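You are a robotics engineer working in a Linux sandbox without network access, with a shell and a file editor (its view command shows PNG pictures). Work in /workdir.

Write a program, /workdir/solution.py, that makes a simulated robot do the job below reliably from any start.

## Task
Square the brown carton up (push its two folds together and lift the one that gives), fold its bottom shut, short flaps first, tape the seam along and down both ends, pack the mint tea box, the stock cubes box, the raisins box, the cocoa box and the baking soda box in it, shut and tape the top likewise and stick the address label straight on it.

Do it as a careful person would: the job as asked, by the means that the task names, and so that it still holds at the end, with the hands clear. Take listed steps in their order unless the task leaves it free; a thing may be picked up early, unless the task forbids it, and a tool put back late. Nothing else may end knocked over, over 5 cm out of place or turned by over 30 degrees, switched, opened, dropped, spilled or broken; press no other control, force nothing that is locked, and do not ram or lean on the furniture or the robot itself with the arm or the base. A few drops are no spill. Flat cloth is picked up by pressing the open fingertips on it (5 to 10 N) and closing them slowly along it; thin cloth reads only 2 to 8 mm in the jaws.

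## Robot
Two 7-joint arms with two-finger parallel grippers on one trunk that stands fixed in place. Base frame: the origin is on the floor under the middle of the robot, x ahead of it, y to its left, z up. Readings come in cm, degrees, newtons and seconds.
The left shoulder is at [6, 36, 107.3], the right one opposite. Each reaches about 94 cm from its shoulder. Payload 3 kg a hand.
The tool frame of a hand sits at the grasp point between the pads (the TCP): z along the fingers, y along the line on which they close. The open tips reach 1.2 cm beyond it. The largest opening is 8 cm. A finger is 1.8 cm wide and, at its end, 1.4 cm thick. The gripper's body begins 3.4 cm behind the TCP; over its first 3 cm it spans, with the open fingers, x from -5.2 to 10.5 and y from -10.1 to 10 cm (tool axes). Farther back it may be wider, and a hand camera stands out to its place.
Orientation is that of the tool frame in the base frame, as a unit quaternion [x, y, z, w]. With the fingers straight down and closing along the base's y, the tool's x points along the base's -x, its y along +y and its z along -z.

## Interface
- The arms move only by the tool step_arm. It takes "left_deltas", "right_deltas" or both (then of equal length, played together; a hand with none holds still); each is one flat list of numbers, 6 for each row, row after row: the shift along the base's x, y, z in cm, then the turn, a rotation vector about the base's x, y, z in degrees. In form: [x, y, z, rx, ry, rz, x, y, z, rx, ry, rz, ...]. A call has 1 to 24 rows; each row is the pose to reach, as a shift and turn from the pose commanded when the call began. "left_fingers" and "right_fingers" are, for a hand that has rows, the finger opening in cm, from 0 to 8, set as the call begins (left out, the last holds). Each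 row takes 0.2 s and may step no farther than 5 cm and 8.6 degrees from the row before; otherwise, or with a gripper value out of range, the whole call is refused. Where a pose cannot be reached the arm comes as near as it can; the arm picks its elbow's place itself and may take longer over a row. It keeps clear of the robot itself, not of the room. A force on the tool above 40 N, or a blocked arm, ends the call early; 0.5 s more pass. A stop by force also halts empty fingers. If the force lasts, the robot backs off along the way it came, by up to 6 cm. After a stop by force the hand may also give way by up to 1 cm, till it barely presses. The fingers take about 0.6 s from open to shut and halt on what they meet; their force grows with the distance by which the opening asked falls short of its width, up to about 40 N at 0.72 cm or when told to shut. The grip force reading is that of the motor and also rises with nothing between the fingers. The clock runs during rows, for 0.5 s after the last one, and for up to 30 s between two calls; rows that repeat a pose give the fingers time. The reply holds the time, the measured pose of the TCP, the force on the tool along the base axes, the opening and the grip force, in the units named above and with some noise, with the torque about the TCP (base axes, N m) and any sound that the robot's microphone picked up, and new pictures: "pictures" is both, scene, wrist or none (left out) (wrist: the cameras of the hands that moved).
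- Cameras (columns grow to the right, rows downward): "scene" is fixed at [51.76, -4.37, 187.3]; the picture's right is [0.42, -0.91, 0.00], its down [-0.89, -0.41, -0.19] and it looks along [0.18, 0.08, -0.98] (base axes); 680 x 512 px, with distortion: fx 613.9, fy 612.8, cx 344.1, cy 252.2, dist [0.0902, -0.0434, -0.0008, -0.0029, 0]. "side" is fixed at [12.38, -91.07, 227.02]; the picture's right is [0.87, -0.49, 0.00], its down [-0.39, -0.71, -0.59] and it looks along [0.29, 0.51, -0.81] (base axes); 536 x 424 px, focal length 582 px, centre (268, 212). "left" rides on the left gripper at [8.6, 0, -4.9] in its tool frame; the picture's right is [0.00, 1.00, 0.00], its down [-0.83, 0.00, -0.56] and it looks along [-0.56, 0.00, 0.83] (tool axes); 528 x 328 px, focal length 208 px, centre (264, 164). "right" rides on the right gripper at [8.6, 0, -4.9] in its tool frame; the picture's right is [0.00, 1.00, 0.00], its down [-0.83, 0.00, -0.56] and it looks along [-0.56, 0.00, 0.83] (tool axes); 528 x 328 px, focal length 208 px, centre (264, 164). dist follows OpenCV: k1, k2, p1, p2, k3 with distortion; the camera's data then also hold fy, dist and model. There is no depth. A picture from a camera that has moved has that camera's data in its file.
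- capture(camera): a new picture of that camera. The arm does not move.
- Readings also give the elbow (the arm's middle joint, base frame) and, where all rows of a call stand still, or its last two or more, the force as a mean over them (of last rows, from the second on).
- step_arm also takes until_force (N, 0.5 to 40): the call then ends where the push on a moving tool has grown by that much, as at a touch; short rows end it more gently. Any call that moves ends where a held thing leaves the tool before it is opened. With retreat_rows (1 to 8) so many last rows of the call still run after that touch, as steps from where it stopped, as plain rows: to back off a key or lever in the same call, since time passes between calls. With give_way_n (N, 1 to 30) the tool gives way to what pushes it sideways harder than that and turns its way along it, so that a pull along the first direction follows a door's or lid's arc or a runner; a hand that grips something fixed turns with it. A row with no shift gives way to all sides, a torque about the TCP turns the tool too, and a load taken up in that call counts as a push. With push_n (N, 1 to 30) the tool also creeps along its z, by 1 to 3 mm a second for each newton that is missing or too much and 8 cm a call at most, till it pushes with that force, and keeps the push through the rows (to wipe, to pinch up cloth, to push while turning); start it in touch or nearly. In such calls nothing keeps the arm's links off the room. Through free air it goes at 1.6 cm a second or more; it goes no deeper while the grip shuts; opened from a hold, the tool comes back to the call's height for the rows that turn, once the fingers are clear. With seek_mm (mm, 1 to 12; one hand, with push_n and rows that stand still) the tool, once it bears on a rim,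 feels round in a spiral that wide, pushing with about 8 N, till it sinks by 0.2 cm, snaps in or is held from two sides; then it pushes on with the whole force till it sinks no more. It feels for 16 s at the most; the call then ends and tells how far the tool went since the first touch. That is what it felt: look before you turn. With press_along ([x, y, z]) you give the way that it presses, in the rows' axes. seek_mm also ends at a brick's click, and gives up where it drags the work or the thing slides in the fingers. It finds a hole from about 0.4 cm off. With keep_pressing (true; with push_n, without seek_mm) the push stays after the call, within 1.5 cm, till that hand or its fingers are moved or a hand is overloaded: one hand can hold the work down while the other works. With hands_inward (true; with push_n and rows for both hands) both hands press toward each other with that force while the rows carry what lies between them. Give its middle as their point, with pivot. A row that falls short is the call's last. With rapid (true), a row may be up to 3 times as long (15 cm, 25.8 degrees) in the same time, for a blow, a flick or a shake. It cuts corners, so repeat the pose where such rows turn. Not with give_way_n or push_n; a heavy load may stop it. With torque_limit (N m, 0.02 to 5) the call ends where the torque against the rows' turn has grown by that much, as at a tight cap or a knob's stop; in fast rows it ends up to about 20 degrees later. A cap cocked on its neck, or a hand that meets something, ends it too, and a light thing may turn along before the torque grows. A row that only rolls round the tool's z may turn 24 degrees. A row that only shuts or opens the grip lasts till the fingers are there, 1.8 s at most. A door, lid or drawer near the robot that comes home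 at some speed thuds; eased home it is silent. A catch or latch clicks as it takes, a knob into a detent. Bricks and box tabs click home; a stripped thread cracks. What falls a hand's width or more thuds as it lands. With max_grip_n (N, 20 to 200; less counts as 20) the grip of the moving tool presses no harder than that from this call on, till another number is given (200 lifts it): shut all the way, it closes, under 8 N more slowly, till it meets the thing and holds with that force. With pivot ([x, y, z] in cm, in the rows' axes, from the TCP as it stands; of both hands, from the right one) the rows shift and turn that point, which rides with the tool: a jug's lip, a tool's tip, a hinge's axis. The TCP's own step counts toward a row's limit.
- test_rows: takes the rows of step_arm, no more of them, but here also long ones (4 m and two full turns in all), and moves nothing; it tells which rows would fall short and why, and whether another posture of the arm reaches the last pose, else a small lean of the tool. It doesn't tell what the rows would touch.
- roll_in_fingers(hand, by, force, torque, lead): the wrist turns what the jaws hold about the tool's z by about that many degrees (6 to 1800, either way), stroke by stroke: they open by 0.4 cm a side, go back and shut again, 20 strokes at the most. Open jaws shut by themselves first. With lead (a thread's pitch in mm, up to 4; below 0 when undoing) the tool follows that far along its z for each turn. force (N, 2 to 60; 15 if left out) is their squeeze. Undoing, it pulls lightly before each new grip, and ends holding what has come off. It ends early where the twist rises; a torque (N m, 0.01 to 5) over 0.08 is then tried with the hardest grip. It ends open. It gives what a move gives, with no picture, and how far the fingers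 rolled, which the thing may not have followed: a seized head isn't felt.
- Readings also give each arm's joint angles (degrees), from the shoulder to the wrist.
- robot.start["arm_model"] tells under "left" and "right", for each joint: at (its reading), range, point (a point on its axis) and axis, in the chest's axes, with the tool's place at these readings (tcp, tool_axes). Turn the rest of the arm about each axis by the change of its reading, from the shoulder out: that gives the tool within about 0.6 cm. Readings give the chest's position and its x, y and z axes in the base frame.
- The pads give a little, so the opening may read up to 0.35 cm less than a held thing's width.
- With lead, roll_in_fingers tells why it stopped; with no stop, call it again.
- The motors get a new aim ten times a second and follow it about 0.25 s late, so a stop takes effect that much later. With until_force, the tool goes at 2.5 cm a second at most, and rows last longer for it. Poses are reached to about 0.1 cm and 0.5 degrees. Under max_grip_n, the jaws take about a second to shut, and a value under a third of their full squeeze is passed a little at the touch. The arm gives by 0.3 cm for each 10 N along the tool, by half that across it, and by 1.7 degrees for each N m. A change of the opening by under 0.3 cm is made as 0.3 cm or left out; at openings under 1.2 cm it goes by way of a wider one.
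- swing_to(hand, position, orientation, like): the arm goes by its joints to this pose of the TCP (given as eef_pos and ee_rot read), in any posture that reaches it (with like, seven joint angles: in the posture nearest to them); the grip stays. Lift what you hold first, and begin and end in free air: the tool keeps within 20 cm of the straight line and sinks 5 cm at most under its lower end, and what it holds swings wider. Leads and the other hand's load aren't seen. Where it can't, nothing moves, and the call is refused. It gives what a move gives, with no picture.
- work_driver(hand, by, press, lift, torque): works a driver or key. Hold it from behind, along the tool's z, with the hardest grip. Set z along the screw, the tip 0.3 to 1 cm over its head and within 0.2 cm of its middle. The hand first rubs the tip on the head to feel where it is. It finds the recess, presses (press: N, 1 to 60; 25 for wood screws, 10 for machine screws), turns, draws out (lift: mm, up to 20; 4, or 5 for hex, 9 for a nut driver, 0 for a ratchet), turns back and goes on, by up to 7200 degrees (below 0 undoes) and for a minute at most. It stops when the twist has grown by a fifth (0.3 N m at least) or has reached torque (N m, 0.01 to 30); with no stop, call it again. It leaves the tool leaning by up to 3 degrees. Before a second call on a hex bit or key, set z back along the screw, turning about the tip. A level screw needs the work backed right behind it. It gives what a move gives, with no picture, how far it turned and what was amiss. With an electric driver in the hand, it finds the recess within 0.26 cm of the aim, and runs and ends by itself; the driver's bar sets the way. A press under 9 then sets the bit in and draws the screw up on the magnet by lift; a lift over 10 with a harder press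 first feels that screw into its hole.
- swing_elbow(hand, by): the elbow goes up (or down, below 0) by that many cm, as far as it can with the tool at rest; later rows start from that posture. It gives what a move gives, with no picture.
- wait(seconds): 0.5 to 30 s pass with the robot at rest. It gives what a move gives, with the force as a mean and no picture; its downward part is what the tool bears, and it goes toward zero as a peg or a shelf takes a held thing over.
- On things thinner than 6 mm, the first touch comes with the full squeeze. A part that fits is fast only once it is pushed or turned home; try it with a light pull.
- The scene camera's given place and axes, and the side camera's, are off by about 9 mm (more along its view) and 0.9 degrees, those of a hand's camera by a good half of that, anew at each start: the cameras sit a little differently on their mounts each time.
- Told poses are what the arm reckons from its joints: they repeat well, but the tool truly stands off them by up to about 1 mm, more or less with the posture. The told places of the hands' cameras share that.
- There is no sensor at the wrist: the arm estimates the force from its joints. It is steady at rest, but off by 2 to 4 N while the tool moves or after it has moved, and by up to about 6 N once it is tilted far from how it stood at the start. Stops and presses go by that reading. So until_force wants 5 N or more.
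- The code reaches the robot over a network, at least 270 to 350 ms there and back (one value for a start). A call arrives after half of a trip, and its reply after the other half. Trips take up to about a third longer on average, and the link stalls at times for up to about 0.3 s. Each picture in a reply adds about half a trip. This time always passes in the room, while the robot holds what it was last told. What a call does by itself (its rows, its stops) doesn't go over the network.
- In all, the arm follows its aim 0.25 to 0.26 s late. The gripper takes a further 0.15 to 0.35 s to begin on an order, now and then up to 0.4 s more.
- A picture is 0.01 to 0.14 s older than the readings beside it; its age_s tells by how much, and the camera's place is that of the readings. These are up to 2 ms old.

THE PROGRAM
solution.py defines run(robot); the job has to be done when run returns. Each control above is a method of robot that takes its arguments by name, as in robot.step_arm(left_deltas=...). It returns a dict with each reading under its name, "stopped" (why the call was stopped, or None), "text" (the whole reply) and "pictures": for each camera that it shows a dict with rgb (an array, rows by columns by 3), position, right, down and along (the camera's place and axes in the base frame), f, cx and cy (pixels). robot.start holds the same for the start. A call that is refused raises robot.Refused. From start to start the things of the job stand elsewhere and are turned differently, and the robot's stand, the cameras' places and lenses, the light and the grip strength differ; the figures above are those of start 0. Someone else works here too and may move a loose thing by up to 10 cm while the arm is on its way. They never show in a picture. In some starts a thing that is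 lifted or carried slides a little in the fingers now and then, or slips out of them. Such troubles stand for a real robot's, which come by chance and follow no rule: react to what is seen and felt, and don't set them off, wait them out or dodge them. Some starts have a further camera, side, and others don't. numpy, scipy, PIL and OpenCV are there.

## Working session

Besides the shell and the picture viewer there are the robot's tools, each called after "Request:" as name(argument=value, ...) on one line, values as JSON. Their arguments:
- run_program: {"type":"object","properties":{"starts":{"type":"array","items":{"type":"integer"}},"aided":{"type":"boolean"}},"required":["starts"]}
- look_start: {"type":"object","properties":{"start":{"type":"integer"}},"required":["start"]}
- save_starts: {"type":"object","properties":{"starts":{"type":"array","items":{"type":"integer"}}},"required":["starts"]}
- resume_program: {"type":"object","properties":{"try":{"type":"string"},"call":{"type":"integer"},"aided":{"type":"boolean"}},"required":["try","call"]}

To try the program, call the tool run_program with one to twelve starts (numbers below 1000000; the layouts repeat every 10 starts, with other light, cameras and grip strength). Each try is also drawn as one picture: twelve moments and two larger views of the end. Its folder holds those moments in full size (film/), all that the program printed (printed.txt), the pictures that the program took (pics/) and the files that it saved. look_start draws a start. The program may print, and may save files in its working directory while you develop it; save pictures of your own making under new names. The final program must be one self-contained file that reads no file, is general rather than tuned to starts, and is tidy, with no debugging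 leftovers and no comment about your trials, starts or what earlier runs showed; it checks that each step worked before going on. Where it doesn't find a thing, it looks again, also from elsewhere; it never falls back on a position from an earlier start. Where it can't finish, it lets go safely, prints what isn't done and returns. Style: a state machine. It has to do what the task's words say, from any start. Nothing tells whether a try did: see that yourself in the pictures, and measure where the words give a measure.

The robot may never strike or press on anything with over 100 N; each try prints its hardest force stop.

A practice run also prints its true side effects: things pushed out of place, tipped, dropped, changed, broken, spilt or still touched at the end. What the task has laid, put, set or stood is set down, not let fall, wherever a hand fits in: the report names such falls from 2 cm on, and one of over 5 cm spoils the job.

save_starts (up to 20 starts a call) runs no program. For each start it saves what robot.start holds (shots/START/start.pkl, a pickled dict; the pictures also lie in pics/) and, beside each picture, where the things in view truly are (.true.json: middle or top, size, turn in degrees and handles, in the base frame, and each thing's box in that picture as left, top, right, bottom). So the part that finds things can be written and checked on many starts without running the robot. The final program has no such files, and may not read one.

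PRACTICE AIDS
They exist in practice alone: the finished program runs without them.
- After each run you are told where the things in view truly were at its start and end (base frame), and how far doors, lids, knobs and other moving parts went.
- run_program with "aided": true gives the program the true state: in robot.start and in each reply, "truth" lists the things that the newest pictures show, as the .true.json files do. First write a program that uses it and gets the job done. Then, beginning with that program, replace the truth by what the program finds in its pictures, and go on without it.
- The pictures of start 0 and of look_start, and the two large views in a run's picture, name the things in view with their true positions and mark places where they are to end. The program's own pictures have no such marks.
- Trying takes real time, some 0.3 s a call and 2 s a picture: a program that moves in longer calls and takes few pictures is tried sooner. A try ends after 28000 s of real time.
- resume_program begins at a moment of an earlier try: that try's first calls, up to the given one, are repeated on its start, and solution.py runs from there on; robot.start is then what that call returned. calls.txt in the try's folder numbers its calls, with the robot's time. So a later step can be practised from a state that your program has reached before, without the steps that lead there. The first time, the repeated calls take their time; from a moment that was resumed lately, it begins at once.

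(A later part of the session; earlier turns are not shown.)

```bash
cd /workdir/src; sed -n 780,1139p e_job.py
```

```text
                point, normal = flap_contact(flap, first[hand] if angle is None else max(angle, first[hand]), 4.5)
                hands[hand] = self.carton.pose() @ tip_on(leaning(flap, 35, -inward_of(flap)), point + back * normal, normal, 6)
            return hands

        def outside(up):
            return {hand: shifted(T, self.carton.pose()[:3, :3] @ [0, -SIDES[hand] * first[hand] / 17, up])
                    for hand, T in stance(back=3.6).items()}

        first = {"right": min(self.carton.numbers[4], 0), "left": min(self.carton.numbers[6], 0)}
        self.approach_carton(lambda: outside(7), opening=6)
        self.arms.move(ways_of([outside(0), stance(back=3.6)]), step=2)
        self.arms.move(ways_of([stance(angle) for angle in np.linspace(min(first.values()), 70, 8)]), step=0.5, until_force=22)
        self.arms.move(ways_of([stance(angle) for angle in (80, 90, 95)]), step=1.5, hold=2)
        self.arms.wait(5)
        across = self.carton.pose()[:3, 1]
        self.arms.move({hand: shifted(self.arms.aim[hand], 5 * side * across + 9 * Z) for hand, side in SIDES.items()}, step=2)
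        self.carton.numbers[[4, 6]] = 52
        self.look_at_carton(flaps=(15, 0.1, 15, 0.1))
        expect(min(self.carton.numbers[[4, 6]]) > 40, "the long flaps stand too far open")
        self.done("fold its top shut" if self.carton.height == UPRIGHT else "fold its bottom shut")
        return self.take_gun

    def find_gun(self):
        """Finds the gun wherever and however it has come to lie, and works it back to its place, plate down."""
        self.park()
        self.gun, views = FallenGun(self.gun), [self.view("scene")]
        for station in ((170, 62, 36), (100, 48, 36)):
            views += self.views_from(np.array([80, self.spot[1] - 14, TABLE]), {"right": station})
        self.look_for(self.carton, views, HANDS)
        for view in views:
            view.masked += self.carton.solids()
        self.look_for(self.gun, views, ["right"], radius=38)
        T = self.gun.pose()
        if T[2, 2] > 0.96 and close(T, Gun(self.gun_home).pose(), 10, 40) and self.room_at_handle(T) > 0.5:
            self.gun = Gun([*T[:2, 3], yaw_of(T)])
            return self.take_gun
        if not (self.tip_gun() if abs(T[2, 1]) > 0.55 else self.hang_gun()):
            self.drag_gun()
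        return self.find_gun

    def take_gun(self):
        """Takes the tape gun deep in the fingers, after sliding it out from beside the label's feeder if need be."""
        self.bring_carton_back()
        self.park()
        self.look_at_gun()
        if self.gun_home is None:
            self.gun_home = self.gun.numbers.copy()
        for _ in range(2):
            free = self.free_place(self.gun.numbers)
            if not np.array_equal(free, self.gun.numbers):
                self.slide_gun(free)
                self.look_at_gun()
        self.grip_gun(GUN_GRASP)
        self.slid = self.seen = np.zeros(5)
        expect(self.follow_gun(), "the gun lies askew in the fingers")
        self.arms.shift(["right"], Z * 2.5, step=1)
        return self.return_gun if self.taped else self.start_tape

    def start_tape(self):
        """Holds the carton shut with the left hand and presses the tape's end on the far wall."""
        waiting = shifted(self.gun_pose(END + 4, UPRIGHT - self.carton.height - TAIL, 0), -18 * self.carton.pose()[:3, 1])
        self.travel({"right": waiting}, step=3, degrees=6, like=TAPING_POSTURE)
        self.arms.lift_elbow("right")
        expect(self.carton_in_place(), "the carton has been moved")
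        self.travel({"left": self.holding("near", 7)}, opening=4)
        self.hold_carton(("near", -0.5), step=1, hold=2)
        self.follow_carton()
        expect(self.follow_gun(), "the gun has slid in the fingers")
        self.roll((END + 4, -TAIL, 0), step=2)
        expect(self.follow_gun(), "the gun has slid in the fingers")
        deeper = self.press_tape(1, (-0.7, -TAIL, 0))
        expect(deeper is not None, "the tape does not stick")
        self.roll((END - 1.3 - deeper, 0, 0), step=0.6, hold=2)
        return self.tape_seam

    def tape_seam(self):
        """Rolls the tape over the far edge, feels for the top and runs along the seam, while the left hand makes way."""
        self.roll((END + 0.6, 1, 3), (END + 0.2, 2.0, 6), (END - 1, 2.2, 8), step=0.6, degrees=3, hold=2)
        self.follow_gun()
        touched = self.arms.touch("right", self.gun_pose(END - 1, -0.5, 8), step=0.1, force=6)
        expect(touched, "the roller does not meet the carton")
        held, top = self.held["right"], ROLLER_RADIUS - PRESS
        held.grasp = shifted(held.grasp, X * (self.gun_pose(END - 1, ROLLER_RADIUS, 8) - self.arms.aim["right"])[2, 3])
        self.roll((END - 1, top, 8), (END - 7, top, 8), step=0.6, hold=2)
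        self.hold_carton(("near", 4), ("near", 4, 18), ("beside", 5, 12), ("beside", 2))
        self.arms.lift_elbow("left")
        self.hold_carton(("beside", -0.8), step=0.7, hold=2)
        self.follow_gun()
        self.roll((END - 7, top, 8), (END - 12, top, 0), (0.3 - END, top, 0), step=0.8, degrees=2, hold=2)
        return self.end_tape

    def end_tape(self):
        """Rolls the tape down the near wall and cuts it by tilting the gun."""
        self.roll((-END - 0.8, 1.6, 15), (-END - 2, 0.9, 40), (-END - 2.3, -0.9, 80), step=3, degrees=6)
        self.hold_carton(("beside", 1.5), ("middle", 1.5), ("middle", 0.4), ("middle", -0.7), step=1.5, hold=1)
        self.follow_carton()
        self.follow_gun()
        self.press_tape(-1, (0.45, -0.9, 80), (-0.1, -TAIL, 80))
        self.arms.sounds.clear()
        for tilt in (35, 25, 15):
            if "snap" not in self.arms.sounds:
                self.follow_gun()
                self.roll((-END - 0.1, -TAIL, 58), (-END - 0.2, -TAIL, tilt), step=3, degrees=6, hold=1)
        self.roll((-END - (3 if "snap" in self.arms.sounds else 11), -TAIL, 35), step=2)
        self.hold_carton(("middle", 5), ("middle", 8, 22), step=3.5)
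        self.carton.numbers[4:], self.taped = 90, True
        return self.return_gun

    def return_gun(self):
        """Lays the gun back where it was found."""
        self.gun.numbers = self.free_place(self.gun_home)
        self.set_down("right", self.gun.pose() @ self.held["right"].grasp)
        if not np.array_equal(self.gun.numbers, self.gun_home):
            self.slide_gun(self.gun_home)
        self.gun_home, self.taped = None, False
        return self.check_tape

    def check_tape(self):
        """Looks at the seam and at both ends, and has them taped again where tape is missing."""
        views = self.look_at_carton(flaps=(15, 0.1, 15, 0.1))
        expect(min(self.carton.numbers[[4, 6]]) > 72, "the long flaps are not shut")
        self.carton.numbers[4:] = 90
        for hand, other, flap in (("left", "right", 3), ("right", "left", 1)):
            out = -inward_of(flap)
            over_end = Z * (TOP + 8) + out * (END + 1)
            poses = (self.carton.pose() @ pose(over_end, leaning(flap, lean, out)) for lean in range(0, -41, -5))
            self.park(other)
            self.travel({hand: self.arms.first_reached(hand, poses)}, opening=8)
            views.append(self.view(hand))
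        expect(not bare_places(self.carton, views), "tape is missing")
        self.done("tape its top" if self.carton.height == UPRIGHT else "tape its bottom")
        return self.take_label if self.carton.height == UPRIGHT else self.turn_over

    def turn_over(self):
        """Holds the carton between both hands, lifts it and rolls it over its ends."""
        self.bring_carton_back()
        self.take_carton()
        frame = self.flat_frame()
        lifts = [(0, 2), (20, 5), *[(turned, 7.5) for turned in range(45, 166, 15)], (180, 5.5)]
        self.arms.move(ways_of([on_long_walls(turned, 0.4, lift) for turned, lift in lifts], frame), step=2, degrees=5, hold=2)
        self.arms.move(goals_of(frame, on_long_walls(180, 0.4, 0)), step=0.3, hold=2)
        self.arms.move(goals_of(frame, on_long_walls(180, -4, 0.1)), step=1.5)
        return self.check_turn

    def check_turn(self):
        """Feels whether the carton is open at the top, since its outline is the same either way up."""
        def at_rim(height):
            return self.carton.pose() @ pose(Z * (LONG_HINGE + FLAP + TIP + height), DOWN)

        self.carton = Carton([*self.carton.numbers[:3], 90, 0, 0, 0, 0], UPRIGHT)
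        self.look_at_carton()
        self.park("left")
        self.travel({"right": at_rim(2)}, opening=0)
        if self.arms.touch("right", at_rim(-2.2), step=0.4, force=8):
            self.carton = Carton([*self.carton.numbers[:4], 90, 90, 90, 90], BOTTOM_UP)
            raise Trouble("the carton is still bottom up")
        return self.spread_flaps

    def spread_flaps(self):
        """Bends the top flaps outward, so that the hand fits in with a box."""
        def stance(flaps, angle, back=0.0):
            hands = {}
            for hand, flap in zip(("right", "left"), flaps):
                point, normal = flap_contact(flap, angle, 5.3, face=-1)
                aside = turn(X, -12 * (flap == 3))
                leans = (aside @ leaning(flap, lean, -X if flap % 2 else -inward_of(flap)) for lean in range(20, -41, -5))
                tips = (tip_on(R, point + back * normal, normal) for R in leans)
                hands[hand] = self.arms.first_reached(hand, (self.carton.pose() @ T for T in tips))
            return hands

        for flaps, last in (((0, 2), -86), ((1, 3), -42)):
            first = max(*self.carton.numbers[4:][list(flaps)], 0)
            self.approach_carton(lambda: {hand: shifted(T, Z * 6) for hand, T in stance(flaps, first, 2).items()}, opening=0)
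            self.arms.move(stance(flaps, first, 2), step=2)
            self.arms.move(ways_of([stance(flaps, angle) for angle in np.linspace(first, last, 8)]), step=1.5, degrees=5)
            self.arms.wait(4)
            self.arms.move(ways_of([stance(flaps, 0.7 * last), stance(flaps, 0.45 * last, 1)]), step=1.5, degrees=5)
            self.carton.numbers[4:][list(flaps)] = 0.58 * last
        self.look_at_carton(flaps=(12,) * 4)
        expect(np.all(self.carton.numbers[4:] < (-30, -6, -30, -6)), "the flaps do not stay open")
        self.park("right")
        return self.pack

    def pack(self):
        """Puts the next box on one of two stacks in the carton's middle, where the short flaps pass them."""
        box = self.boxes[0]
        self.at_hand, (grasp, opening) = 0, next(iter(self.easiest_grasps(box, True)), (None, None))
        if grasp is None:
            around = [apply(box.pose(), centred(24, 24, 4))]
            expect(self.move_aside(box, []) or self.drag_box(box)
                   or any(self.move_aside(other, around) for other in self.boxes[1:] if clearance(other.solids(), around) < 1),
                   f"the {box.name} box cannot be reached")
            return self.pack
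        if not self.pick(box, grasp, opening):
            return self.pack
        side = STACKS[box.name]
        own, other = (sum(packed.size[2] for packed in self.packed if STACKS[packed.name] == stack) for stack in (side, -side))
        over, wall = max(own, other) + 0.8, (WIDE - box.size[0]) / 2 + 0.25

        def place(out, height):
            yaw = 90 * side * np.sign(grasp[0, 0])
            return self.carton.pose() @ level(0, side * out, yaw, CARD - TOP + height + box.size[2] / 2) @ grasp

        self.carton.spread[3:] = 1, 4, 4, 4, 4
        self.look_for(self.carton, [self.view("scene")], ["right"])
        self.approach_carton(lambda: {"left": place(2.8, 15)}, step=3.5, degrees=7)
        expect(self.holds("left"), f"the {box.name} box has left the fingers")
        self.arms.move({"left": place(2.8, over)}, step=2)
        self.arms.move({"left": place(wall, over)}, step=0.4)
        self.arms.move({"left": place(wall, own + 0.8)}, step=1, hold=1)
        self.arms.touch("left", place(wall, own - 1.5), step=0.2, force=6)
        expect(gap(self.arms.at("left"), place(wall, own))[0] < 1, f"the {box.name} box does not go into its place")
        self.let_go("left")
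        self.arms.move({"left": [place(wall, own + 2), place(2.8, own + 6), place(2.8, 14)]}, step=2)
        self.packed.append(self.boxes.pop(0))
        if self.boxes:
            return self.pack
        self.done("pack the boxes")
        self.look_at_carton()
        return self.fold_short_flaps

    def find_box(self):
        """Finds the box that was last at hand wherever and however it has come to lie, and lays it flat on the table."""
        self.park()
        box = self.boxes[self.at_hand] = FallenBox(self.boxes[self.at_hand])
        views = [self.view("scene")]
        self.look_for(box, views, ["left"], radius=35)
        for station in ((170, 55, 26), (110, 50, 26)):
            views += self.views_from(box.pose()[:3, 3], {"left": station})
        self.look_for(box, views, ["left"], radius=6)
        T = box.pose()
        if abs(T[2, 2]) < 0.96 or box.numbers[5] > 1.5:
            self.park()
            expect(self.lay_flat(box), f"the fallen {box.name} box cannot be reached")
            return self.find_box
        self.boxes[self.at_hand] = Box(box.name, [*T[:2, 3], yaw_of(T)])
        return self.pack if self.carton.height else self.make_room

    def take_label(self):
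        """Pinches the end of the label that stands out from its feeder and peels it off."""
        def pinch(past, height):
            return self.label.pose() @ on_label(past, height, PINCH_PITCH)

        self.park()
        self.arms.grip("right", 3)
        self.arms.swing("right", self.label.pose() @ on_label(-2, 14), PEELING_POSTURE)
        self.arms.move({"right": pinch(-2, 6)}, step=2)
        before = self.view("right")
        self.look_for(self.label, [before], ["right"])
        if gap(self.arms.aim["right"], pinch(-2, 6))[0] > 1.5:
            return self.take_label
        self.arms.move({"right": [pinch(-2, 3), pinch(-1.5, 1.0), pinch(-0.5, 0.1), pinch(1.9, 0.1)]}, step=1)
        for past, height, opening in ((1.9, 0.1, 1.4), (2.3, 1.3, 1.4), (2.3, 1.3, 0), (2.3, 1.6, 0)):
            self.arms.attempt({"right": pinch(past, height)}, opening=opening, step=0.6, hold=3)
        self.arms.move({"right": pinch(2, 5)}, step=0.5)
        self.arms.move({"right": self.label.pose() @ on_label(-2, 14)}, step=1)
        self.peeled = whiteness(self.label, self.view("right")) < 0.6 * whiteness(self.label, before)
        expect(self.peeled, "the label is still on its feeder")
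        return self.lay_label

    def lay_label(self):
        """Sets the label's far end on the carton, rolls the rest down and lets go."""
        self.arms.bend("right", self.carton.pose() @ LABEL_PLACE @ on_label(1.8, 20), LAYING_POSTURE)
        self.approach_carton(lambda: {"right": self.carton.pose() @ LABEL_PLACE @ on_label(1.8, 12)})
        place = self.carton.pose() @ LABEL_PLACE
        rolling = [place @ on_label(*at) for at in ((4.5, 8), (4.3, 6.5), (3.2, 5), (2.6, 3.5), (2.2, 2.2))]
        self.arms.move({"right": rolling}, step=0.5, hold=2)
        self.arms.grip("right", 2)
        self.peeled = False
        self.arms.move({"right": place @ on_label(-3, 2.8)}, step=0.5)
        self.arms.move({"right": place @ on_label(-8, 8)}, step=2)
        return self.press_label

    def press_label(self):
        """Finds the label on the carton and presses it on from end to end."""
        views = self.look_at_carton(flaps=(0.1,) * 4)
        place = self.carton.pose() @ LABEL_PLACE
        label = Label([*place[:2, 3], yaw_of(place)], place[2, 3])
        expect(locate(label, views, 8, []), "the label is not on the carton")

        def touch(x, height):
            return label.pose() @ pose((x, 0, TIP + height), DOWN)

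        self.travel({"right": touch(5, 2)}, opening=3)
        for x in np.linspace(5, -5, 7):
            self.arms.move({"right": [touch(x, 1), touch(x, 0.2), touch(x, -0.5)]}, step=0.8, hold=3)
            self.arms.move({"right": touch(x, 1)}, step=0.8)
        expect(abs(wrap(label.numbers[2] - yaw_of(place))) < 8, "the label is not straight")
        self.done("stick the label on")
        return None

    def recover(self):
        """Clears the hands, looks at how the carton stands now and picks the state to go on with."""
        state = self.interrupted
        if state in (self.tape_seam, self.end_tape) and "right" in self.held and self.holds("right"):
            self.arms.attempt({"right": shifted(self.arms.at("right"), Z * 12)}, step=2)
        self.clear_hands()
        if state in (self.survey, self.make_room, self.pack, self.find_box):
            return state if self.at_hand is None else self.find_box
        self.look_at_carton(corner=12, flaps=(20,) * 4)
        if not self.carton.height:
            return self.stand_up if abs(self.carton.numbers[3] - 90) < 15 else self.make_room
        if self.gun_home is not None:
            return self.find_gun
        if state in (self.turn_over, self.check_turn):
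            return self.turn_over if state == self.check_turn and self.carton.height == BOTTOM_UP else self.check_turn
        if state in (self.fold_long_flaps, self.take_gun, self.check_tape):
            shut = self.carton.numbers[[4, 6]]
            return self.take_gun if min(shut) > 40 else self.fold_long_flaps if max(shut) > 20 else self.fold_short_flaps
        return state

    # The machine

    def done(self, step):
        self.steps = [other for other in self.steps if other != step]

    def clear_hands(self):
        """Puts back what the hands hold and takes them away from the work."""
        self.arms.aim = {hand: self.arms.at(hand) for hand in HANDS}
        for hand in [hand for hand in self.held if not self.holds(hand)]:
            self.let_go(hand)
        for hand, held in list(self.held.items()):
            self.park(*(other for other in HANDS if other != hand))
            self.set_down(hand, held.thing.pose() @ held.grasp)
        self.park()

    def stand_down(self):
        """Ends with the hands empty and clear; what cannot be put back is lowered where it is."""
        for _ in range(TRIES):
            try:
                if self.peeled:
                    self.peeled = False
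                    self.travel({"right": self.label.pose() @ on_label(2, 6, 0)})
                    self.arms.grip("right", 3)
                return self.clear_hands()
            except Trouble:
                for hand in list(self.held):
                    T = self.arms.at(hand)
                    self.arms.attempt({hand: pose((*T[:2, 3], TABLE), T[:3, :3])}, step=0.5, until_force=7)
                    self.arms.attempt({hand: self.arms.aim[hand]}, opening=self.held.pop(hand).opening, hold=3)
                    self.arms.load[hand] = []
        print("The hands are not clear of the work.")

    def run(self, state=None):
        state, troubles, visits = state or self.survey, collections.Counter(), collections.Counter()
        while state and visits[state] < VISITS:
            visits[state] += 1
            try:
                state = state()
            except Trouble as trouble:
                print(f"{state.__name__}: {trouble}")
                self.interrupted = self.interrupted if state == self.recover else state
                troubles[self.interrupted, len(self.steps), len(self.packed)] += 1
                state = self.recover if max(troubles.values()) < TRIES else None
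        self.stand_down()
        print(f"Not done: {'; '.join(self.steps)}" if self.steps else "The carton is packed, taped and labelled.")


def run(robot):
    Job(robot).run()
```

```bash
cd /workdir/src; cat c_arms.py
```

```text
# -------------------------------------------------------------------------------------------------------------- arms

HANDS = ("left", "right")
SIDES = {"left": 1, "right": -1}
CAMERA = pose([8.6, 0, -4.9], axes([-0.5636, 0, 0.826], Y))
LIGHTEST, HARDEST = 20, 200
POSTURES = [[0, 15, 0, 110, 0, 35, roll] for roll in (-45, 60, -150)]


class Trouble(Exception):
    """A step did not work out."""


def expect(condition, complaint):
    if not condition:
        raise Trouble(complaint)


def view_pose(target, azimuth, elevation, away):
    """The hand's pose from which its camera looks at the target."""
    out = turn(Z, azimuth) @ turn(Y, -elevation) @ X
    return pose(target + away * out, axes(-out, np.cross(out, Z))) @ np.linalg.inv(CAMERA)


class Kinematics:
    """One arm's forward and inverse kinematics, from the robot's own description."""

    def __init__(self, model, chest):
        self.zero = np.radians(model["at"])
        self.low, self.high = (np.radians(model["range"]) + np.radians([3, -3])).T
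        self.rolls = np.array(model["range"][6]) + (8, -8)
        self.low[[3, 6]], self.high[[1, 6]] = (np.radians(36), -np.inf), (np.radians(88), np.inf)
        self.points = apply(chest, model["point"])
        self.axes = np.array([unit(chest[:3, :3] @ axis) for axis in model["axis"]])
        self.tool = chest @ pose(model["tcp"], axes(model["tool_axes"][2], np.array(model["tool_axes"][0])))

    def chain(self, q):
        R, p = np.eye(3), np.zeros(3)
        points, directions = np.empty((7, 3)), np.empty((7, 3))
        for k in range(7):
            points[k], directions[k] = R @ self.points[k] + p, R @ self.axes[k]
            R = R @ cv2.Rodrigues(self.axes[k] * (q[k] - self.zero[k]))[0]
            p = points[k] - R @ self.points[k]
        return pose(p, R) @ self.tool, points, directions

    def solve(self, T, seed):
        """Joint angles near the seed that reach T, or None."""
        q = np.radians(seed)
        for _ in range(40):
            q = np.clip(q, self.low, self.high)
            now, points, directions = self.chain(q)
            error = np.r_[(T[:3, 3] - now[:3, 3]) / 30, cv2.Rodrigues(T[:3, :3] @ now[:3, :3].T)[0][:, 0]]
            if np.linalg.norm(error) < 2e-3:
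                return np.degrees(q) if self.rolls[0] < np.degrees(q[6]) < self.rolls[1] else None
            J = np.vstack([np.cross(directions, now[:3, 3] - points).T / 30, directions.T])
            for _ in range(2):
                step = J.T @ np.linalg.solve(J @ J.T + 1e-3 * np.eye(6), error)
                J[:, ((q <= self.low) & (step < 0)) | ((q >= self.high) & (step > 0))] = 0
            q = q + step * min(1, 0.4 / max(np.abs(step).max(), 1e-9))
        return None

    def follow(self, way, q):
        """The joint angles after a way through these poses, or None."""
        for T in way:
            before, q = q, self.solve(T, q)
            if q is None or np.abs(q - before).max() > 70:
                return None
        return q

    def posture(self, T):
        return next((q for q in (self.solve(T, seed) for seed in POSTURES) if q is not None), None)


class Arms:
    """Moves both arms by absolute poses and keeps their last readings."""

    def __init__(self, robot):
        self.robot, self.reply = robot, robot.start
        chest = pose(self.reply["chest position"], np.array(self.reply["chest axes"]).T)
        self.kinematics = {hand: Kinematics(self.reply["arm_model"][hand], chest) for hand in HANDS}
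        self.aim = {hand: self.at(hand) for hand in HANDS}
        self.load = {hand: [] for hand in HANDS}
        self.sounds, self.force = [], dict.fromkeys(HANDS, HARDEST)

    def read(self, hand, what):
        return np.array(self.reply[f"{hand}_{what}"], float)

    def at(self, hand):
        return pose(self.read(hand, "eef_pos"), Rotation.from_quat(self.read(hand, "ee_rot")).as_matrix())

    def reaches(self, hand, *poses):
        return all(self.kinematics[hand].posture(T) is not None for T in poses)

    def strain(self, hand, T):
        """How far the wrist is from an easy bend and roll with the hand at a pose that it reaches."""
        *_, bend, roll = self.kinematics[hand].posture(T)
        return max(25 - bend, 0) + max(abs(roll + 45) - 115, 0)

    def forearm(self, hand, T):
        """The room that the forearm may take up with the hand at a pose that it reaches; a straight wrist leaves it more play."""
        q = self.kinematics[hand].posture(T)
        _, joints, directions = self.kinematics[hand].chain(np.radians(q))
        bulge, play = joints[5] - 7.5 * SIDES[hand] * directions[5], max(22 - abs(q[5]), 0) * 0.6
        return np.vstack([centred(10, 10 + play, 10 + play / 3) + point for point in (joints[3], joints[5], bulge)])

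    def first_reached(self, hand, poses):
        """The first of the poses that the hand reaches with room to spare."""
        T = next((T for T in poses if self.reaches(hand, T, shifted(T, HOVER * Z + X))), None)
        expect(T is not None, f"the {hand} arm does not reach that far")
        return T

    def solids(self, forearms):
        solids = []
        for hand in HANDS:
            solids += self.room(hand, self.at(hand))
            if forearms:
                joint = block((-7, 7), (-7, 7), (-5, 5))
                solids.append(np.vstack([joint + self.read(hand, "elbow"), joint + apply(self.at(hand), -22 * Z)]))
        return solids

    def call(self, control, **arguments):
        """Runs a control and returns why it ended early, if it did."""
        try:
            self.reply = getattr(self.robot, control)(**arguments)
        except self.robot.Refused as refusal:
            return f"refused: {refusal}"
        self.sounds += re.findall(r"\w+", " ".join(re.findall(r"heard:(.*)", self.reply["text"])))
        return self.reply["stopped"] or ("out of reach" if "out of reach" in self.reply["text"] else None)

    def wait(self, seconds):
        self.call("wait", seconds=seconds)

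    def lift_elbow(self, hand):
        self.move({hand: self.aim[hand]})
        if self.call("swing_elbow", hand=hand, by=25):
            self.aim[hand] = self.at(hand)

    def rows(self, ways, step, degrees):
        """The hands' ways cut into short steps, each hand reaching its n-th pose when the other does."""
        ways = {hand: [self.aim[hand], *np.reshape(way, (-1, 4, 4))] for hand, way in ways.items()}
        rows = []
        for k in range(max(map(len, ways.values())) - 1):
            legs = {hand: (way[min(k, len(way) - 1)], way[min(k + 1, len(way) - 1)]) for hand, way in ways.items()}
            count = int(np.ceil(max(np.max(np.divide(gap(*leg), (step, degrees))) for leg in legs.values()) - 1e-3))
            rows += [{hand: blend(*leg, (n + 1) / count) for hand, leg in legs.items()} for n in range(count)]
        return rows or [{hand: way[-1] for hand, way in ways.items()}]

    def apart(self, ways):
        """Whether the hands and their loads keep clear of each other on these ways."""
        return all(clearance(*(self.room(hand, row.get(hand, self.aim[hand])) for hand in HANDS)) > 1
                   for row in self.rows(ways, step=5, degrees=15))

    def clears(self, hand, way, obstacles):
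        """Whether the hand and its load keep clear of the obstacles from the first pose of this way to the last."""
        return all(clearance(self.room(hand, blend(A, B, share)), obstacles) > 1.2
                   for A, B in zip(way, way[1:]) for share in (0, 1 / 3, 2 / 3, 1))

    def room(self, hand, T):
        return [apply(T, solid) for solid in hand_solids(float(self.read(hand, "opening"))) + self.load[hand]]

    def attempt(self, ways, step=4.5, degrees=8.0, hold=0, opening=None, **options):
        """Takes the hands through their poses and holds the last; returns why that ended early, if it did."""
        rows = self.rows(ways, step, degrees)
        rows += rows[-1:] * hold
        for first in range(0, len(rows), 24):
            part = rows[first:first + 24]
            for hand, aim in ((hand, self.aim[hand]) for hand in ways):
                options[f"{hand}_deltas"] = [float(number) for row in part for number in (
                    *(row[hand][:3, 3] - aim[:3, 3]), *rotvec(row[hand][:3, :3] @ aim[:3, :3].T))]
                if opening is not None:
                    options[f"{hand}_fingers"] = float(opening[hand] if isinstance(opening, dict) else opening)
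            stop = self.call("step_arm", **options)
            self.aim.update({hand: self.at(hand) for hand in HANDS} if stop else part[-1])
            if stop:
                return stop
        return None

    def move(self, ways, **options):
        stop = self.attempt(ways, **options)
        expect(not stop, f"a move ended early: {stop}")

    def touch(self, hand, goal, step, force):
        """Goes straight toward the goal until the push on the hand grows by this force; returns whether it did."""
        start = self.aim[hand]
        stop = self.attempt({hand: goal}, step=step, until_force=force)
        expect(not stop or "as was asked" in stop, f"a move ended early: {stop}")
        if stop:
            way, gone = (T[:3, 3] - start[:3, 3] for T in (goal, self.at(hand)))
            self.aim[hand] = blend(start, goal, gone @ way / (way @ way))
        return bool(stop)

    def shift(self, hands, by, **options):
        self.move({hand: shifted(self.aim[hand], by) for hand in hands}, **options)

    def grip(self, hand, opening, force=HARDEST):
        limit, self.force[hand] = {} if force == self.force[hand] else {"max_grip_n": force}, force
        stop = self.attempt({hand: self.aim[hand]}, opening=opening, hold=3 if force == HARDEST else 9, **limit)
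        expect(not stop or "left the tool" in stop, f"a grip ended early: {stop}")

    def raised(self, hand, T, floor):
        lowest = np.vstack(self.room(hand, T))[:, 2].min()
        return shifted(T, Z * max(floor - lowest, 0))

    def route(self, hand, goal, floor, like):
        """A way to the goal that stays above the floor's height and that the arm can follow, or None."""
        start = self.aim[hand]
        tilt = np.cross(start[:3, 2], goal[:3, 2]) + 1e-9 * X
        lean = np.degrees(np.arctan2(np.linalg.norm(tilt), start[:3, 2] @ goal[:3, 2]))
        roll = rotvec((turn(tilt, lean) @ start[:3, :3]).T @ goal[:3, :3])[2]
        for by in (roll, roll - 360 * np.sign(roll)):
            shares = np.linspace(0, 1, 2 + int(max(np.hypot(by, lean) / 23, gap(start, goal)[0] / 13)))
            way = [pose(blend(start, goal, s)[:3, 3], turn(tilt, s * lean) @ start[:3, :3] @ turn(Z, s * by)) for s in shares]
            way = [self.raised(hand, T, floor) for T in way] + [goal]
            end = self.kinematics[hand].follow(way, self.read(hand, "joint angles"))
            if end is not None and (like is None or np.abs(end - like)[4:].max() < 100):
                return way
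        return None

    def travel(self, goals, floor, opening=None, like=None, **options):
        """Takes hands up over the floor's height, across and down to their goals: together, or else one at a time."""
        like = {hand: None for hand in goals} | (like or {})
        for hand in HANDS:
            if not close(self.aim[hand], self.at(hand), 0.35, 2):
                self.aim[hand] = self.at(hand)
        ways = {hand: self.route(hand, goal, floor, like[hand]) for hand, goal in goals.items()}
        if all(ways.values()) and self.apart(ways) and self.follow(ways, opening=opening, **options):
            return
        up = {hand: self.raised(hand, self.aim[hand], floor) for hand in HANDS}
        out = {hand: SIDES[hand] * Y * max(32 - SIDES[hand] * T[1, 3], 0) for hand, T in up.items()}
        self.follow({hand: [T, shifted(T, out[hand])] for hand, T in up.items()}, **options)
        for hand, goal in goals.items():
            way = self.route(hand, goal, floor, like[hand])
            if not (way and self.follow({hand: way}, opening=opening, **options)):
                self.follow({hand: self.raised(hand, self.aim[hand], floor + 5)}, opening=opening, **options)
                above = [self.raised(hand, shifted(goal, SIDES[hand] * Y * aside), floor + 5) for aside in (8, 0)]
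                self.swing(hand, next((T for T in above if self.reaches(hand, T)), self.raised(hand, goal, floor)), like[hand])
                self.move({hand: [self.raised(hand, goal, floor), goal]}, **options)

    def follow(self, ways, **options):
        """Whether the hands got through their ways; only the arms' own limits may keep them from it."""
        stop = self.attempt(ways, **options)
        expect(not stop or re.search("reach|near", stop), f"a move ended early: {stop}")
        return not stop

    def bend(self, hand, goal, like):
        """Takes the hand to a goal by its joints, elbow and wrist first, so that the wrist may pass through the straight."""
        arm, start = self.kinematics[hand], self.read(hand, "joint angles")
        end = arm.solve(goal, like)
        expect(end is not None, f"the {hand} arm does not reach that far")
        between = np.where(np.isin(range(7), (3, 5)), end, start)
        postures = [*np.linspace(start, between, 12), *np.linspace(between, end, 12)[1:]]
        first, *way = (arm.chain(np.radians(q))[0] for q in postures)
        self.move({hand: [T @ np.linalg.inv(first) @ self.aim[hand] for T in way] + [goal]}, step=3, degrees=7)

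    def swing(self, hand, goal, like):
        like = self.kinematics[hand].posture(goal) if like is None else like
        expect(like is not None, f"the {hand} arm does not reach that far")
        stop = self.call("swing_to", hand=hand, position=goal[:3, 3].tolist(), like=[float(angle) for angle in like],
                         orientation=Rotation.from_matrix(goal[:3, :3]).as_quat().tolist())
        self.aim[hand] = self.at(hand) if stop else goal
        expect(not stop, f"a swing ended early: {stop}")
```

```bash
cd /workdir; dev/st.sh 105_start73 | tail -22; dev/lg.sh 105_start73 462 482 330 | grep -v "fit "; cat dev/lg.sh dev/st.sh
```

```text
105_start73: survey@0 make_room@14 make_room@24 make_room@34 slide_flat@34 make_room@44 slide_flat@44 square_up@44 stand_up@61 fold_short_flaps@77 fold_long_flaps@87 take_gun@98 start_tape@115 tape_seam@130 end_tape@140 return_gun@156 check_tape@167 turn_over@177 check_turn@191 spread_flaps@199 pack@223 pack@238 pack@260 pack@273 pack@296 pack@313 fold_short_flaps@340 fold_long_flaps@350 take_gun@362 start_tape@396 tape_seam@411 end_tape@421 return_gun@432 check_tape@442 take_label@452 lay_label@465 [!!475] recover@475 lay_label@481 [!!482] recover@482 lay_label@487 [!!488] recover@488 lay_label@493 [!!494] recover@494 lay_label@500 [!!501] recover@501 lay_label@506 [!!507] recover@507 lay_label@512 [!!513] 
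#462 rf=0.0 |r p=[57.3 -28.0 84.4] F=[2.9 0.8 2.8] 
#463 |r p=[56.9 -27.9 87.6] F=[1.4 0.2 -1.0] 
#464 |r p=[52.7 -27.9 96.5] F=[-0.8 -0.8 -1.8] 
== lay_label
#466 |r p=[60.0 -2.5 128.1] F=[-1.4 0.2 1.5] 
#467 |r p=[57.8 11.9 105.4] F=[1.6 1.3 -1.3] 
#468 |l p=[36.0 34.0 106.] F=[0.0 2.1 1.5] |r p=[57.8 -32.0 105.4] F=[0.7 -0.5 -2.3] 
#469 |r p=[57.8 11.8 97.4] F=[-0.3 -0.2 -2.7] 
#471 |r p=[58.4 11.7 88.0] F=[0.8 0.2 -2.4] 
#472 |r p=[58.3 11.7 87.6] F=[1.1 -0.3 -2.7] 
#473 rf=2.0 |r p=[58.2 11.8 87.5] F=[-0.3 0.1 -2.9] 
#474 |r p=[53.2 13.4 88.2] F=[0.6 0.6 -1.8] 
#475 |r p=[50.3 14.4 91.3] F=[1.5 -1.5 -2.0] right hand OOR: row 3 (row 3: the arm would meet the other arm; short by 1.0 cm and 0.0 degrees)
!! a move ended early: out of reach
== recover
#476 |l p=[36.0 34.0 106.] F=[0.7 2.3 1.6] |r p=[36.0 -33.9 106.0] F=[-0.2 1.2 -1.1] 
#477 swing_to hand=right |r p=[36.0 -34.0 105.9] F=[-0.7 0.0 0.1] 
#478 |l p=[57.8 24.1 100.6] F=[1.2 2.0 1.4] |r p=[48.3 -4.2 100.6] F=[0.1 -0.5 -0.6] 
== lay_label
#482 |r p=[58.0 8.2 111.1] F=[-0.3 -0.5 -0.8] right hand OOR: row 21 (row 21: the arm would meet the other arm; short by 2.2 cm and 4.0 degrees)
!! a move ended early: out of reach
== recover
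#!/bin/bash
# lg.sh run(048_start0) from-call to-call [width] [q] : compact log
awk -v a=$2 -v b=$3 '/^#[0-9]+ /{n=substr($1,2)+0} n>=a&&n<=b' /workdir/runs/$1*/log.txt | grep -v " capture " | grep -v "^   carton" | sed -E 's/ t=[0-9.]+//; s/step_arm //; s/ +/ /g; s/\[ /[/g; s/left_fingers/lf/; s/right_fingers/rf/; s/stops so far: [0-9]+ ;//; s/\((left|right) hand\): the force on the tool changed.*/TOUCH/; s/out of reach, approached as far as the arm can/OOR/; s/the commanded pose.*//; s/ n=[0-9]+//g; s/\. /.0 /g; s/\(1 is at the shoulder\)//' | sed -E "s/ o=[0-9.]+//g; s/\\.0 \\]/.0]/g" | ( case "$5" in q) sed -E 's/ M=\[[^]]*\]//g';; m) sed -E 's/ q=\[[^]]*\]//g';; *) sed -E 's/ [qM]=\[[^]]*\]//g';; esac ) | cut -c1-${4:-220}
#!/bin/bash
# st.sh run : states and troubles
for d in /workdir/runs/$1*; do echo -n "$(basename $d): "; awk '/^#[0-9]+ /{n=substr($1,2)+0} /^== /{printf "%s@%d ",$2,n} /^!! /{printf "[!!%d] ",n}' $d/log.txt; echo; done
```

```bash
cd /workdir/src; cat b_shapes.py; cat a_head.py | sed -n 1,105p
```

```text
# ------------------------------------------------------------------------------------------------------------ shapes
# A shape is a list of convex parts, each given by its corners and its tint.

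TABLE = 74.0
LONG, WIDE, HIGH, FLAP, CARD = 22.0, 15.0, 10.1, 7.6, 0.35
LONG_HINGE, SHORT_HINGE = HIGH / 2, HIGH / 2 - 0.3
TOP = LONG_HINGE + CARD / 2
BOTTOM_UP, UPRIGHT = TABLE + LONG_HINGE + FLAP, TABLE + TOP
BOXES = {"mint tea": (7.0, 5.5, 4.0), "stock cubes": (7.2, 4.8, 2.6), "raisins": (6.8, 4.6, 3.2),
         "cocoa": (7.0, 5.0, 4.0), "baking soda": (6.6, 4.6, 3.0)}
HUES = {"mint tea": 134, "stock cubes": 49, "raisins": -77, "cocoa": 17, "baking soda": -138,
        "card": 35, "roll": 28, "handle": 139}
GAINS = {"mint tea": 3, "raisins": 3, "baking soda": 1.4, "handle": 3}
GUN_HEIGHT, ROLL, ROLL_RADIUS = 76.9, np.array([13.0, 2.6, 0]), 5.45
ROLLER, ROLLER_RADIUS = np.array([23.5, -3.3, 0]), 1.25
BUTT, BUTT_TO_NOSE = np.array([-3.6, 0, 0]), 28.2
LABEL_HEIGHT, LABEL_LONG, LABEL_WIDE = 81.5, 11.4, 7.6
LYING = axes(-X, -Y)
TIP, FINGER = 1.25, 1.45


class Thing:
    """Something on the table. Its numbers begin with x, y and yaw; turns are the yaws to try when it is searched for."""
    turns = range(-45, 46, 5)

    def __init__(self, name, numbers, height):
        self.name, self.numbers, self.height = name, np.array(numbers, float), height
        self.spread = np.array([2.0, 2.0, 8.0])

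    def pose(self, numbers=None):
        return level(*(self.numbers if numbers is None else numbers)[:3], self.height)

    def guesses(self):
        return [self.numbers]

    def shape(self, numbers=None):
        numbers = self.numbers if numbers is None else numbers
        return placed(self.pose(numbers), self.parts(numbers))

    def solids(self, numbers=None):
        return solids_of(self.shape(numbers))


class Carton(Thing):
    """x runs along the seam and z through the tube. After the yaw come the angle at a corner and those of the four
    flaps at the z end: long, short, long, short from -y on. Without a height it lies on a long wall."""

    def __init__(self, numbers, height=None):
        super().__init__("carton", numbers, height)
        self.spread = np.array([3.0, 3.0, 5.0, 0.1, 0.1, 0.1, 0.1, 0.1])

    def pose(self, numbers=None):
        x, y, yaw, corner = (self.numbers if numbers is None else numbers)[:4]
        if self.height:
            return level(x, y, yaw, self.height)
        return pose((x, y, TABLE + CARD + WIDE / 2 * sin(corner)), turn(Z, yaw) @ LYING)

    def parts(self, numbers):
        side = WIDE * np.array([cos(numbers[3]), sin(numbers[3]), 0])
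        corners = np.array([0 * X, LONG * X, LONG * X + side, side]) - (LONG * X + side) / 2
        parts = []
        for k, (length, hinge) in enumerate(2 * [(LONG, LONG_HINGE), (WIDE, SHORT_HINGE)]):
            along = unit(corners[(k + 1) % 4] - corners[k])
            inward = np.cross(Z, along)
            middle = corners[k] + along * length / 2 - inward * CARD / 2
            parts.append(middle + centred(length, CARD, 2 * hinge) @ [along, inward, Z])
            for up, angle in ((Z, numbers[4 + k]), (-Z, 90 if self.height == UPRIGHT else 0)):
                frame = [along, inward * cos(angle) - up * sin(angle), up * cos(angle) + inward * sin(angle)]
                parts.append(middle + up * hinge + (centred(length - 0.6, CARD, FLAP) + Z * FLAP / 2) @ frame)
        return [(part, "card") for part in parts]


class Box(Thing):
    turns = range(0, 180, 12)

    def __init__(self, name, numbers):
        self.size = np.array(BOXES[name])
        super().__init__(name, numbers, TABLE + self.size[2] / 2)

    def parts(self, _):
        return [(centred(*self.size), self.name)]


class Gun(Thing):
    """The tape gun round the middle of its handle, x toward the roller. It lies on the plate at its -z side."""
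    HEAD = [block((17, 24.8), (-4.6, 2), (-2.9, 2.9)), block((5.5, 17), (-1.5, 4.3), (-2.9, -2.6))]

    def __init__(self, numbers):
        super().__init__("tape gun", numbers, GUN_HEIGHT)

    def parts(self, _=None):
        rim = [ROLL + ROLL_RADIUS * np.array([cos(a), sin(a), 0]) + z * Z for a in range(0, 360, 12) for z in (-2.4, 2.4)]
        handle = [np.vstack([block(long, (-1.1, 1.1), (-1, 1)), block(long, (-0.45, 0.45), (-1.6, 1.6))])
                  for long in ((-5.3, -3), (-3, 6.9))]
        butt = block((-5.9,), (-0.45, 0.45), (-1, 1))
        return [(np.array(rim), "roll"), (np.vstack([handle[0], butt]), "handle"), (handle[1], "handle")]

    def solids(self, numbers=None):
        return super().solids(numbers) + [apply(self.pose(numbers), solid) for solid in self.HEAD]


class Fallen:
    """A thing in any attitude: after the yaw come its pitch, its roll and how far it is off the table."""
    ATTITUDES = ()

    def guesses(self):
        return [[*self.numbers[:3], *attitude] for attitude in self.ATTITUDES]

    def pose(self, numbers=None):
        x, y, yaw, pitch, roll, lift = self.numbers if numbers is None else numbers
        R = turn(Z, yaw) @ turn(Y, pitch) @ turn(X, roll)
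        return pose((x, y, TABLE + lift - (self.corners @ R[2]).min()), R)


class FallenGun(Fallen, Gun):
    ATTITUDES = list(itertools.product((-15, 0, 20, 45), range(0, 360, 45), [0]))
    turns = range(0, 360, 10)

    def __init__(self, gun):
        super().__init__([*gun.numbers[:2], wrap(gun.numbers[2]), 0, 0, 0])
        self.spread = np.array([2.0, 2.0, 8.0, 10.0, 20.0, 1.0])
        self.corners = np.vstack(solids_of(self.parts()) + self.HEAD)


class FallenBox(Fallen, Box):
    ATTITUDES = [(0, 0, 0), (0, 90, 0), (90, 0, 0), (0, 0, 3.5), (0, 40, 0), (0, -40, 0), (35, 0, 0), (-35, 0, 0)]

    def __init__(self, box):
        super().__init__(box.name, [*box.numbers[:3], 0, 0, 0])
        self.spread = np.array([2.0, 2.0, 8.0, 5.0, 5.0, 0.5])
        self.corners = centred(*self.size)


class Label(Thing):
    """The label on its feeder, x along it and away from the end that stands out."""

    def __init__(self, numbers, height=LABEL_HEIGHT):
        super().__init__("label", numbers, height)

    def parts(self, _=None):
        return [(block((-LABEL_LONG / 2, LABEL_LONG / 2), (-LABEL_WIDE / 2, LABEL_WIDE / 2), (0,)), "white")]

    def solids(self, numbers=None):
        return [apply(self.pose(numbers), block((-3.3, 8.5), (-6, 6), (-7.5, 0)))]


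def placed(T, shape):
    return [(apply(T, corners), tint) for corners, tint in shape]


def centred(*size):
    return block(*[(-side / 2, side / 2) for side in size])


def hand_solids(opening):
    """The fingers, the body, the block on its back, the camera and the wrist, in the tool frame."""
    fingers = [np.vstack([block((-0.95, 0.95), (s * opening / 2, s * (opening / 2 + FINGER)), (TIP,)),
                          block((-1.1, 1.1), (s * opening / 2, s * (opening / 2 + 2.7)), (-3.4,))]) for s in (-1, 1)]
    body = np.vstack([block((-2.0, 2.0), (-10.2, 10.2), (-3.4,)), block((-3.0, 3.0), (-10.2, 10.2), (-11.0,))])
    return fingers + [body, block((-5.2, -2.6), (-1.7, 1.7), (-4.5, -8.3)),
                      block((7.9, 10.7), (-1.5, 1.5), (-4.8, -8.2)), block((-5, 5), (-5, 5), (-12, -26))]


def solids_of(shape):
    return [corners for corners, _ in shape]


def hand_at(opening, *poses):
    """The room that a hand takes up at a pose, or on a straight way through several."""
    return [np.vstack([apply(T, solid) for T in poses]) for solid in hand_solids(opening)]


def tip_on(R, point, normal, opening=0.0, finger=0):
    """The pose at which the fingertips, or the one on this side of the tool's y, touch a plane at a point."""
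    facing = np.clip(5 * R.T @ normal, -1, 1)
    middle, half = (finger * (opening + FINGER) / 2, FINGER / 2) if finger else (0, opening / 2 + FINGER)
    return pose(point - R @ [-0.95 * facing[0], middle - half * facing[1], TIP], R)

"""Makes up a carton, packs it, tapes it and labels it with a two-armed robot.

Lengths are in cm, angles in degrees and forces in N; poses are 4 x 4 matrices in the base frame.
The file holds, in this order: geometry, the shapes of the things, the arms, vision, and the job as a state machine.
"""
import collections
import dataclasses
import itertools
import re

import cv2
import numpy as np
from scipy.optimize import nnls
from scipy.spatial.transform import Rotation

# ---------------------------------------------------------------------------------------------------------- geometry

X, Y, Z = np.eye(3)


def unit(v):
    return np.asarray(v, float) / np.linalg.norm(v)


def turn(axis, degrees):
    return cv2.Rodrigues(unit(axis) * np.radians(degrees))[0]


def rotvec(R):
    return np.degrees(Rotation.from_matrix(R).as_rotvec())


def axes(z, x):
    """The rotation with this z axis and with its x axis as near to x as can be."""
    z = unit(z)
    x = unit(x - np.dot(x, z) * z)
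    return np.column_stack([x, np.cross(z, x), z])


def pose(p=(0, 0, 0), R=np.eye(3)):
    T = np.eye(4)
    T[:3, :3], T[:3, 3] = R, p
    return T


def level(x, y, yaw, z):
    return pose((x, y, z), turn(Z, yaw))


def yaw_of(T):
    return np.degrees(np.arctan2(T[1, 0], T[0, 0]))


def apply(T, points):
    return np.asarray(points, float) @ T[:3, :3].T + T[:3, 3]


def shifted(T, by):
    return pose(T[:3, 3] + by, T[:3, :3])


def gap(A, B):
    """The distance and the angle between two poses."""
    return np.linalg.norm(B[:3, 3] - A[:3, 3]), np.linalg.norm(rotvec(B[:3, :3] @ A[:3, :3].T))


def close(A, B, length, degrees):
    far, angle = gap(A, B)
    return far < length and angle < degrees


def blend(A, B, share):
    swing = cv2.Rodrigues(np.radians(share * rotvec(B[:3, :3] @ A[:3, :3].T)))[0]
    return pose(A[:3, 3] + share * (B[:3, 3] - A[:3, 3]), swing @ A[:3, :3])


def sin(degrees):
    return np.sin(np.radians(degrees))


def cos(degrees):
    return np.cos(np.radians(degrees))


def wrap(angle, period=360):
    return (angle + period / 2) % period - period / 2


def block(xs, ys, zs):
    return np.array(list(itertools.product(xs, ys, zs)), float)


def distance(a, b):
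    """The distance between two convex solids, each given by its corners; 0 where they overlap."""
    middle, weight = a.mean(axis=0), 300.0
    sums = weight * np.repeat(np.eye(2), [len(a), len(b)], axis=1)
    return nnls(np.vstack([np.vstack([a - middle, middle - b]).T, sums]), [0, 0, 0, weight, weight], maxiter=2000)[1]


def clearance(solids, others):
    return min((distance(a, b) for a in solids for b in others), default=np.inf)


DOWN = axes(-Z, -X)
```

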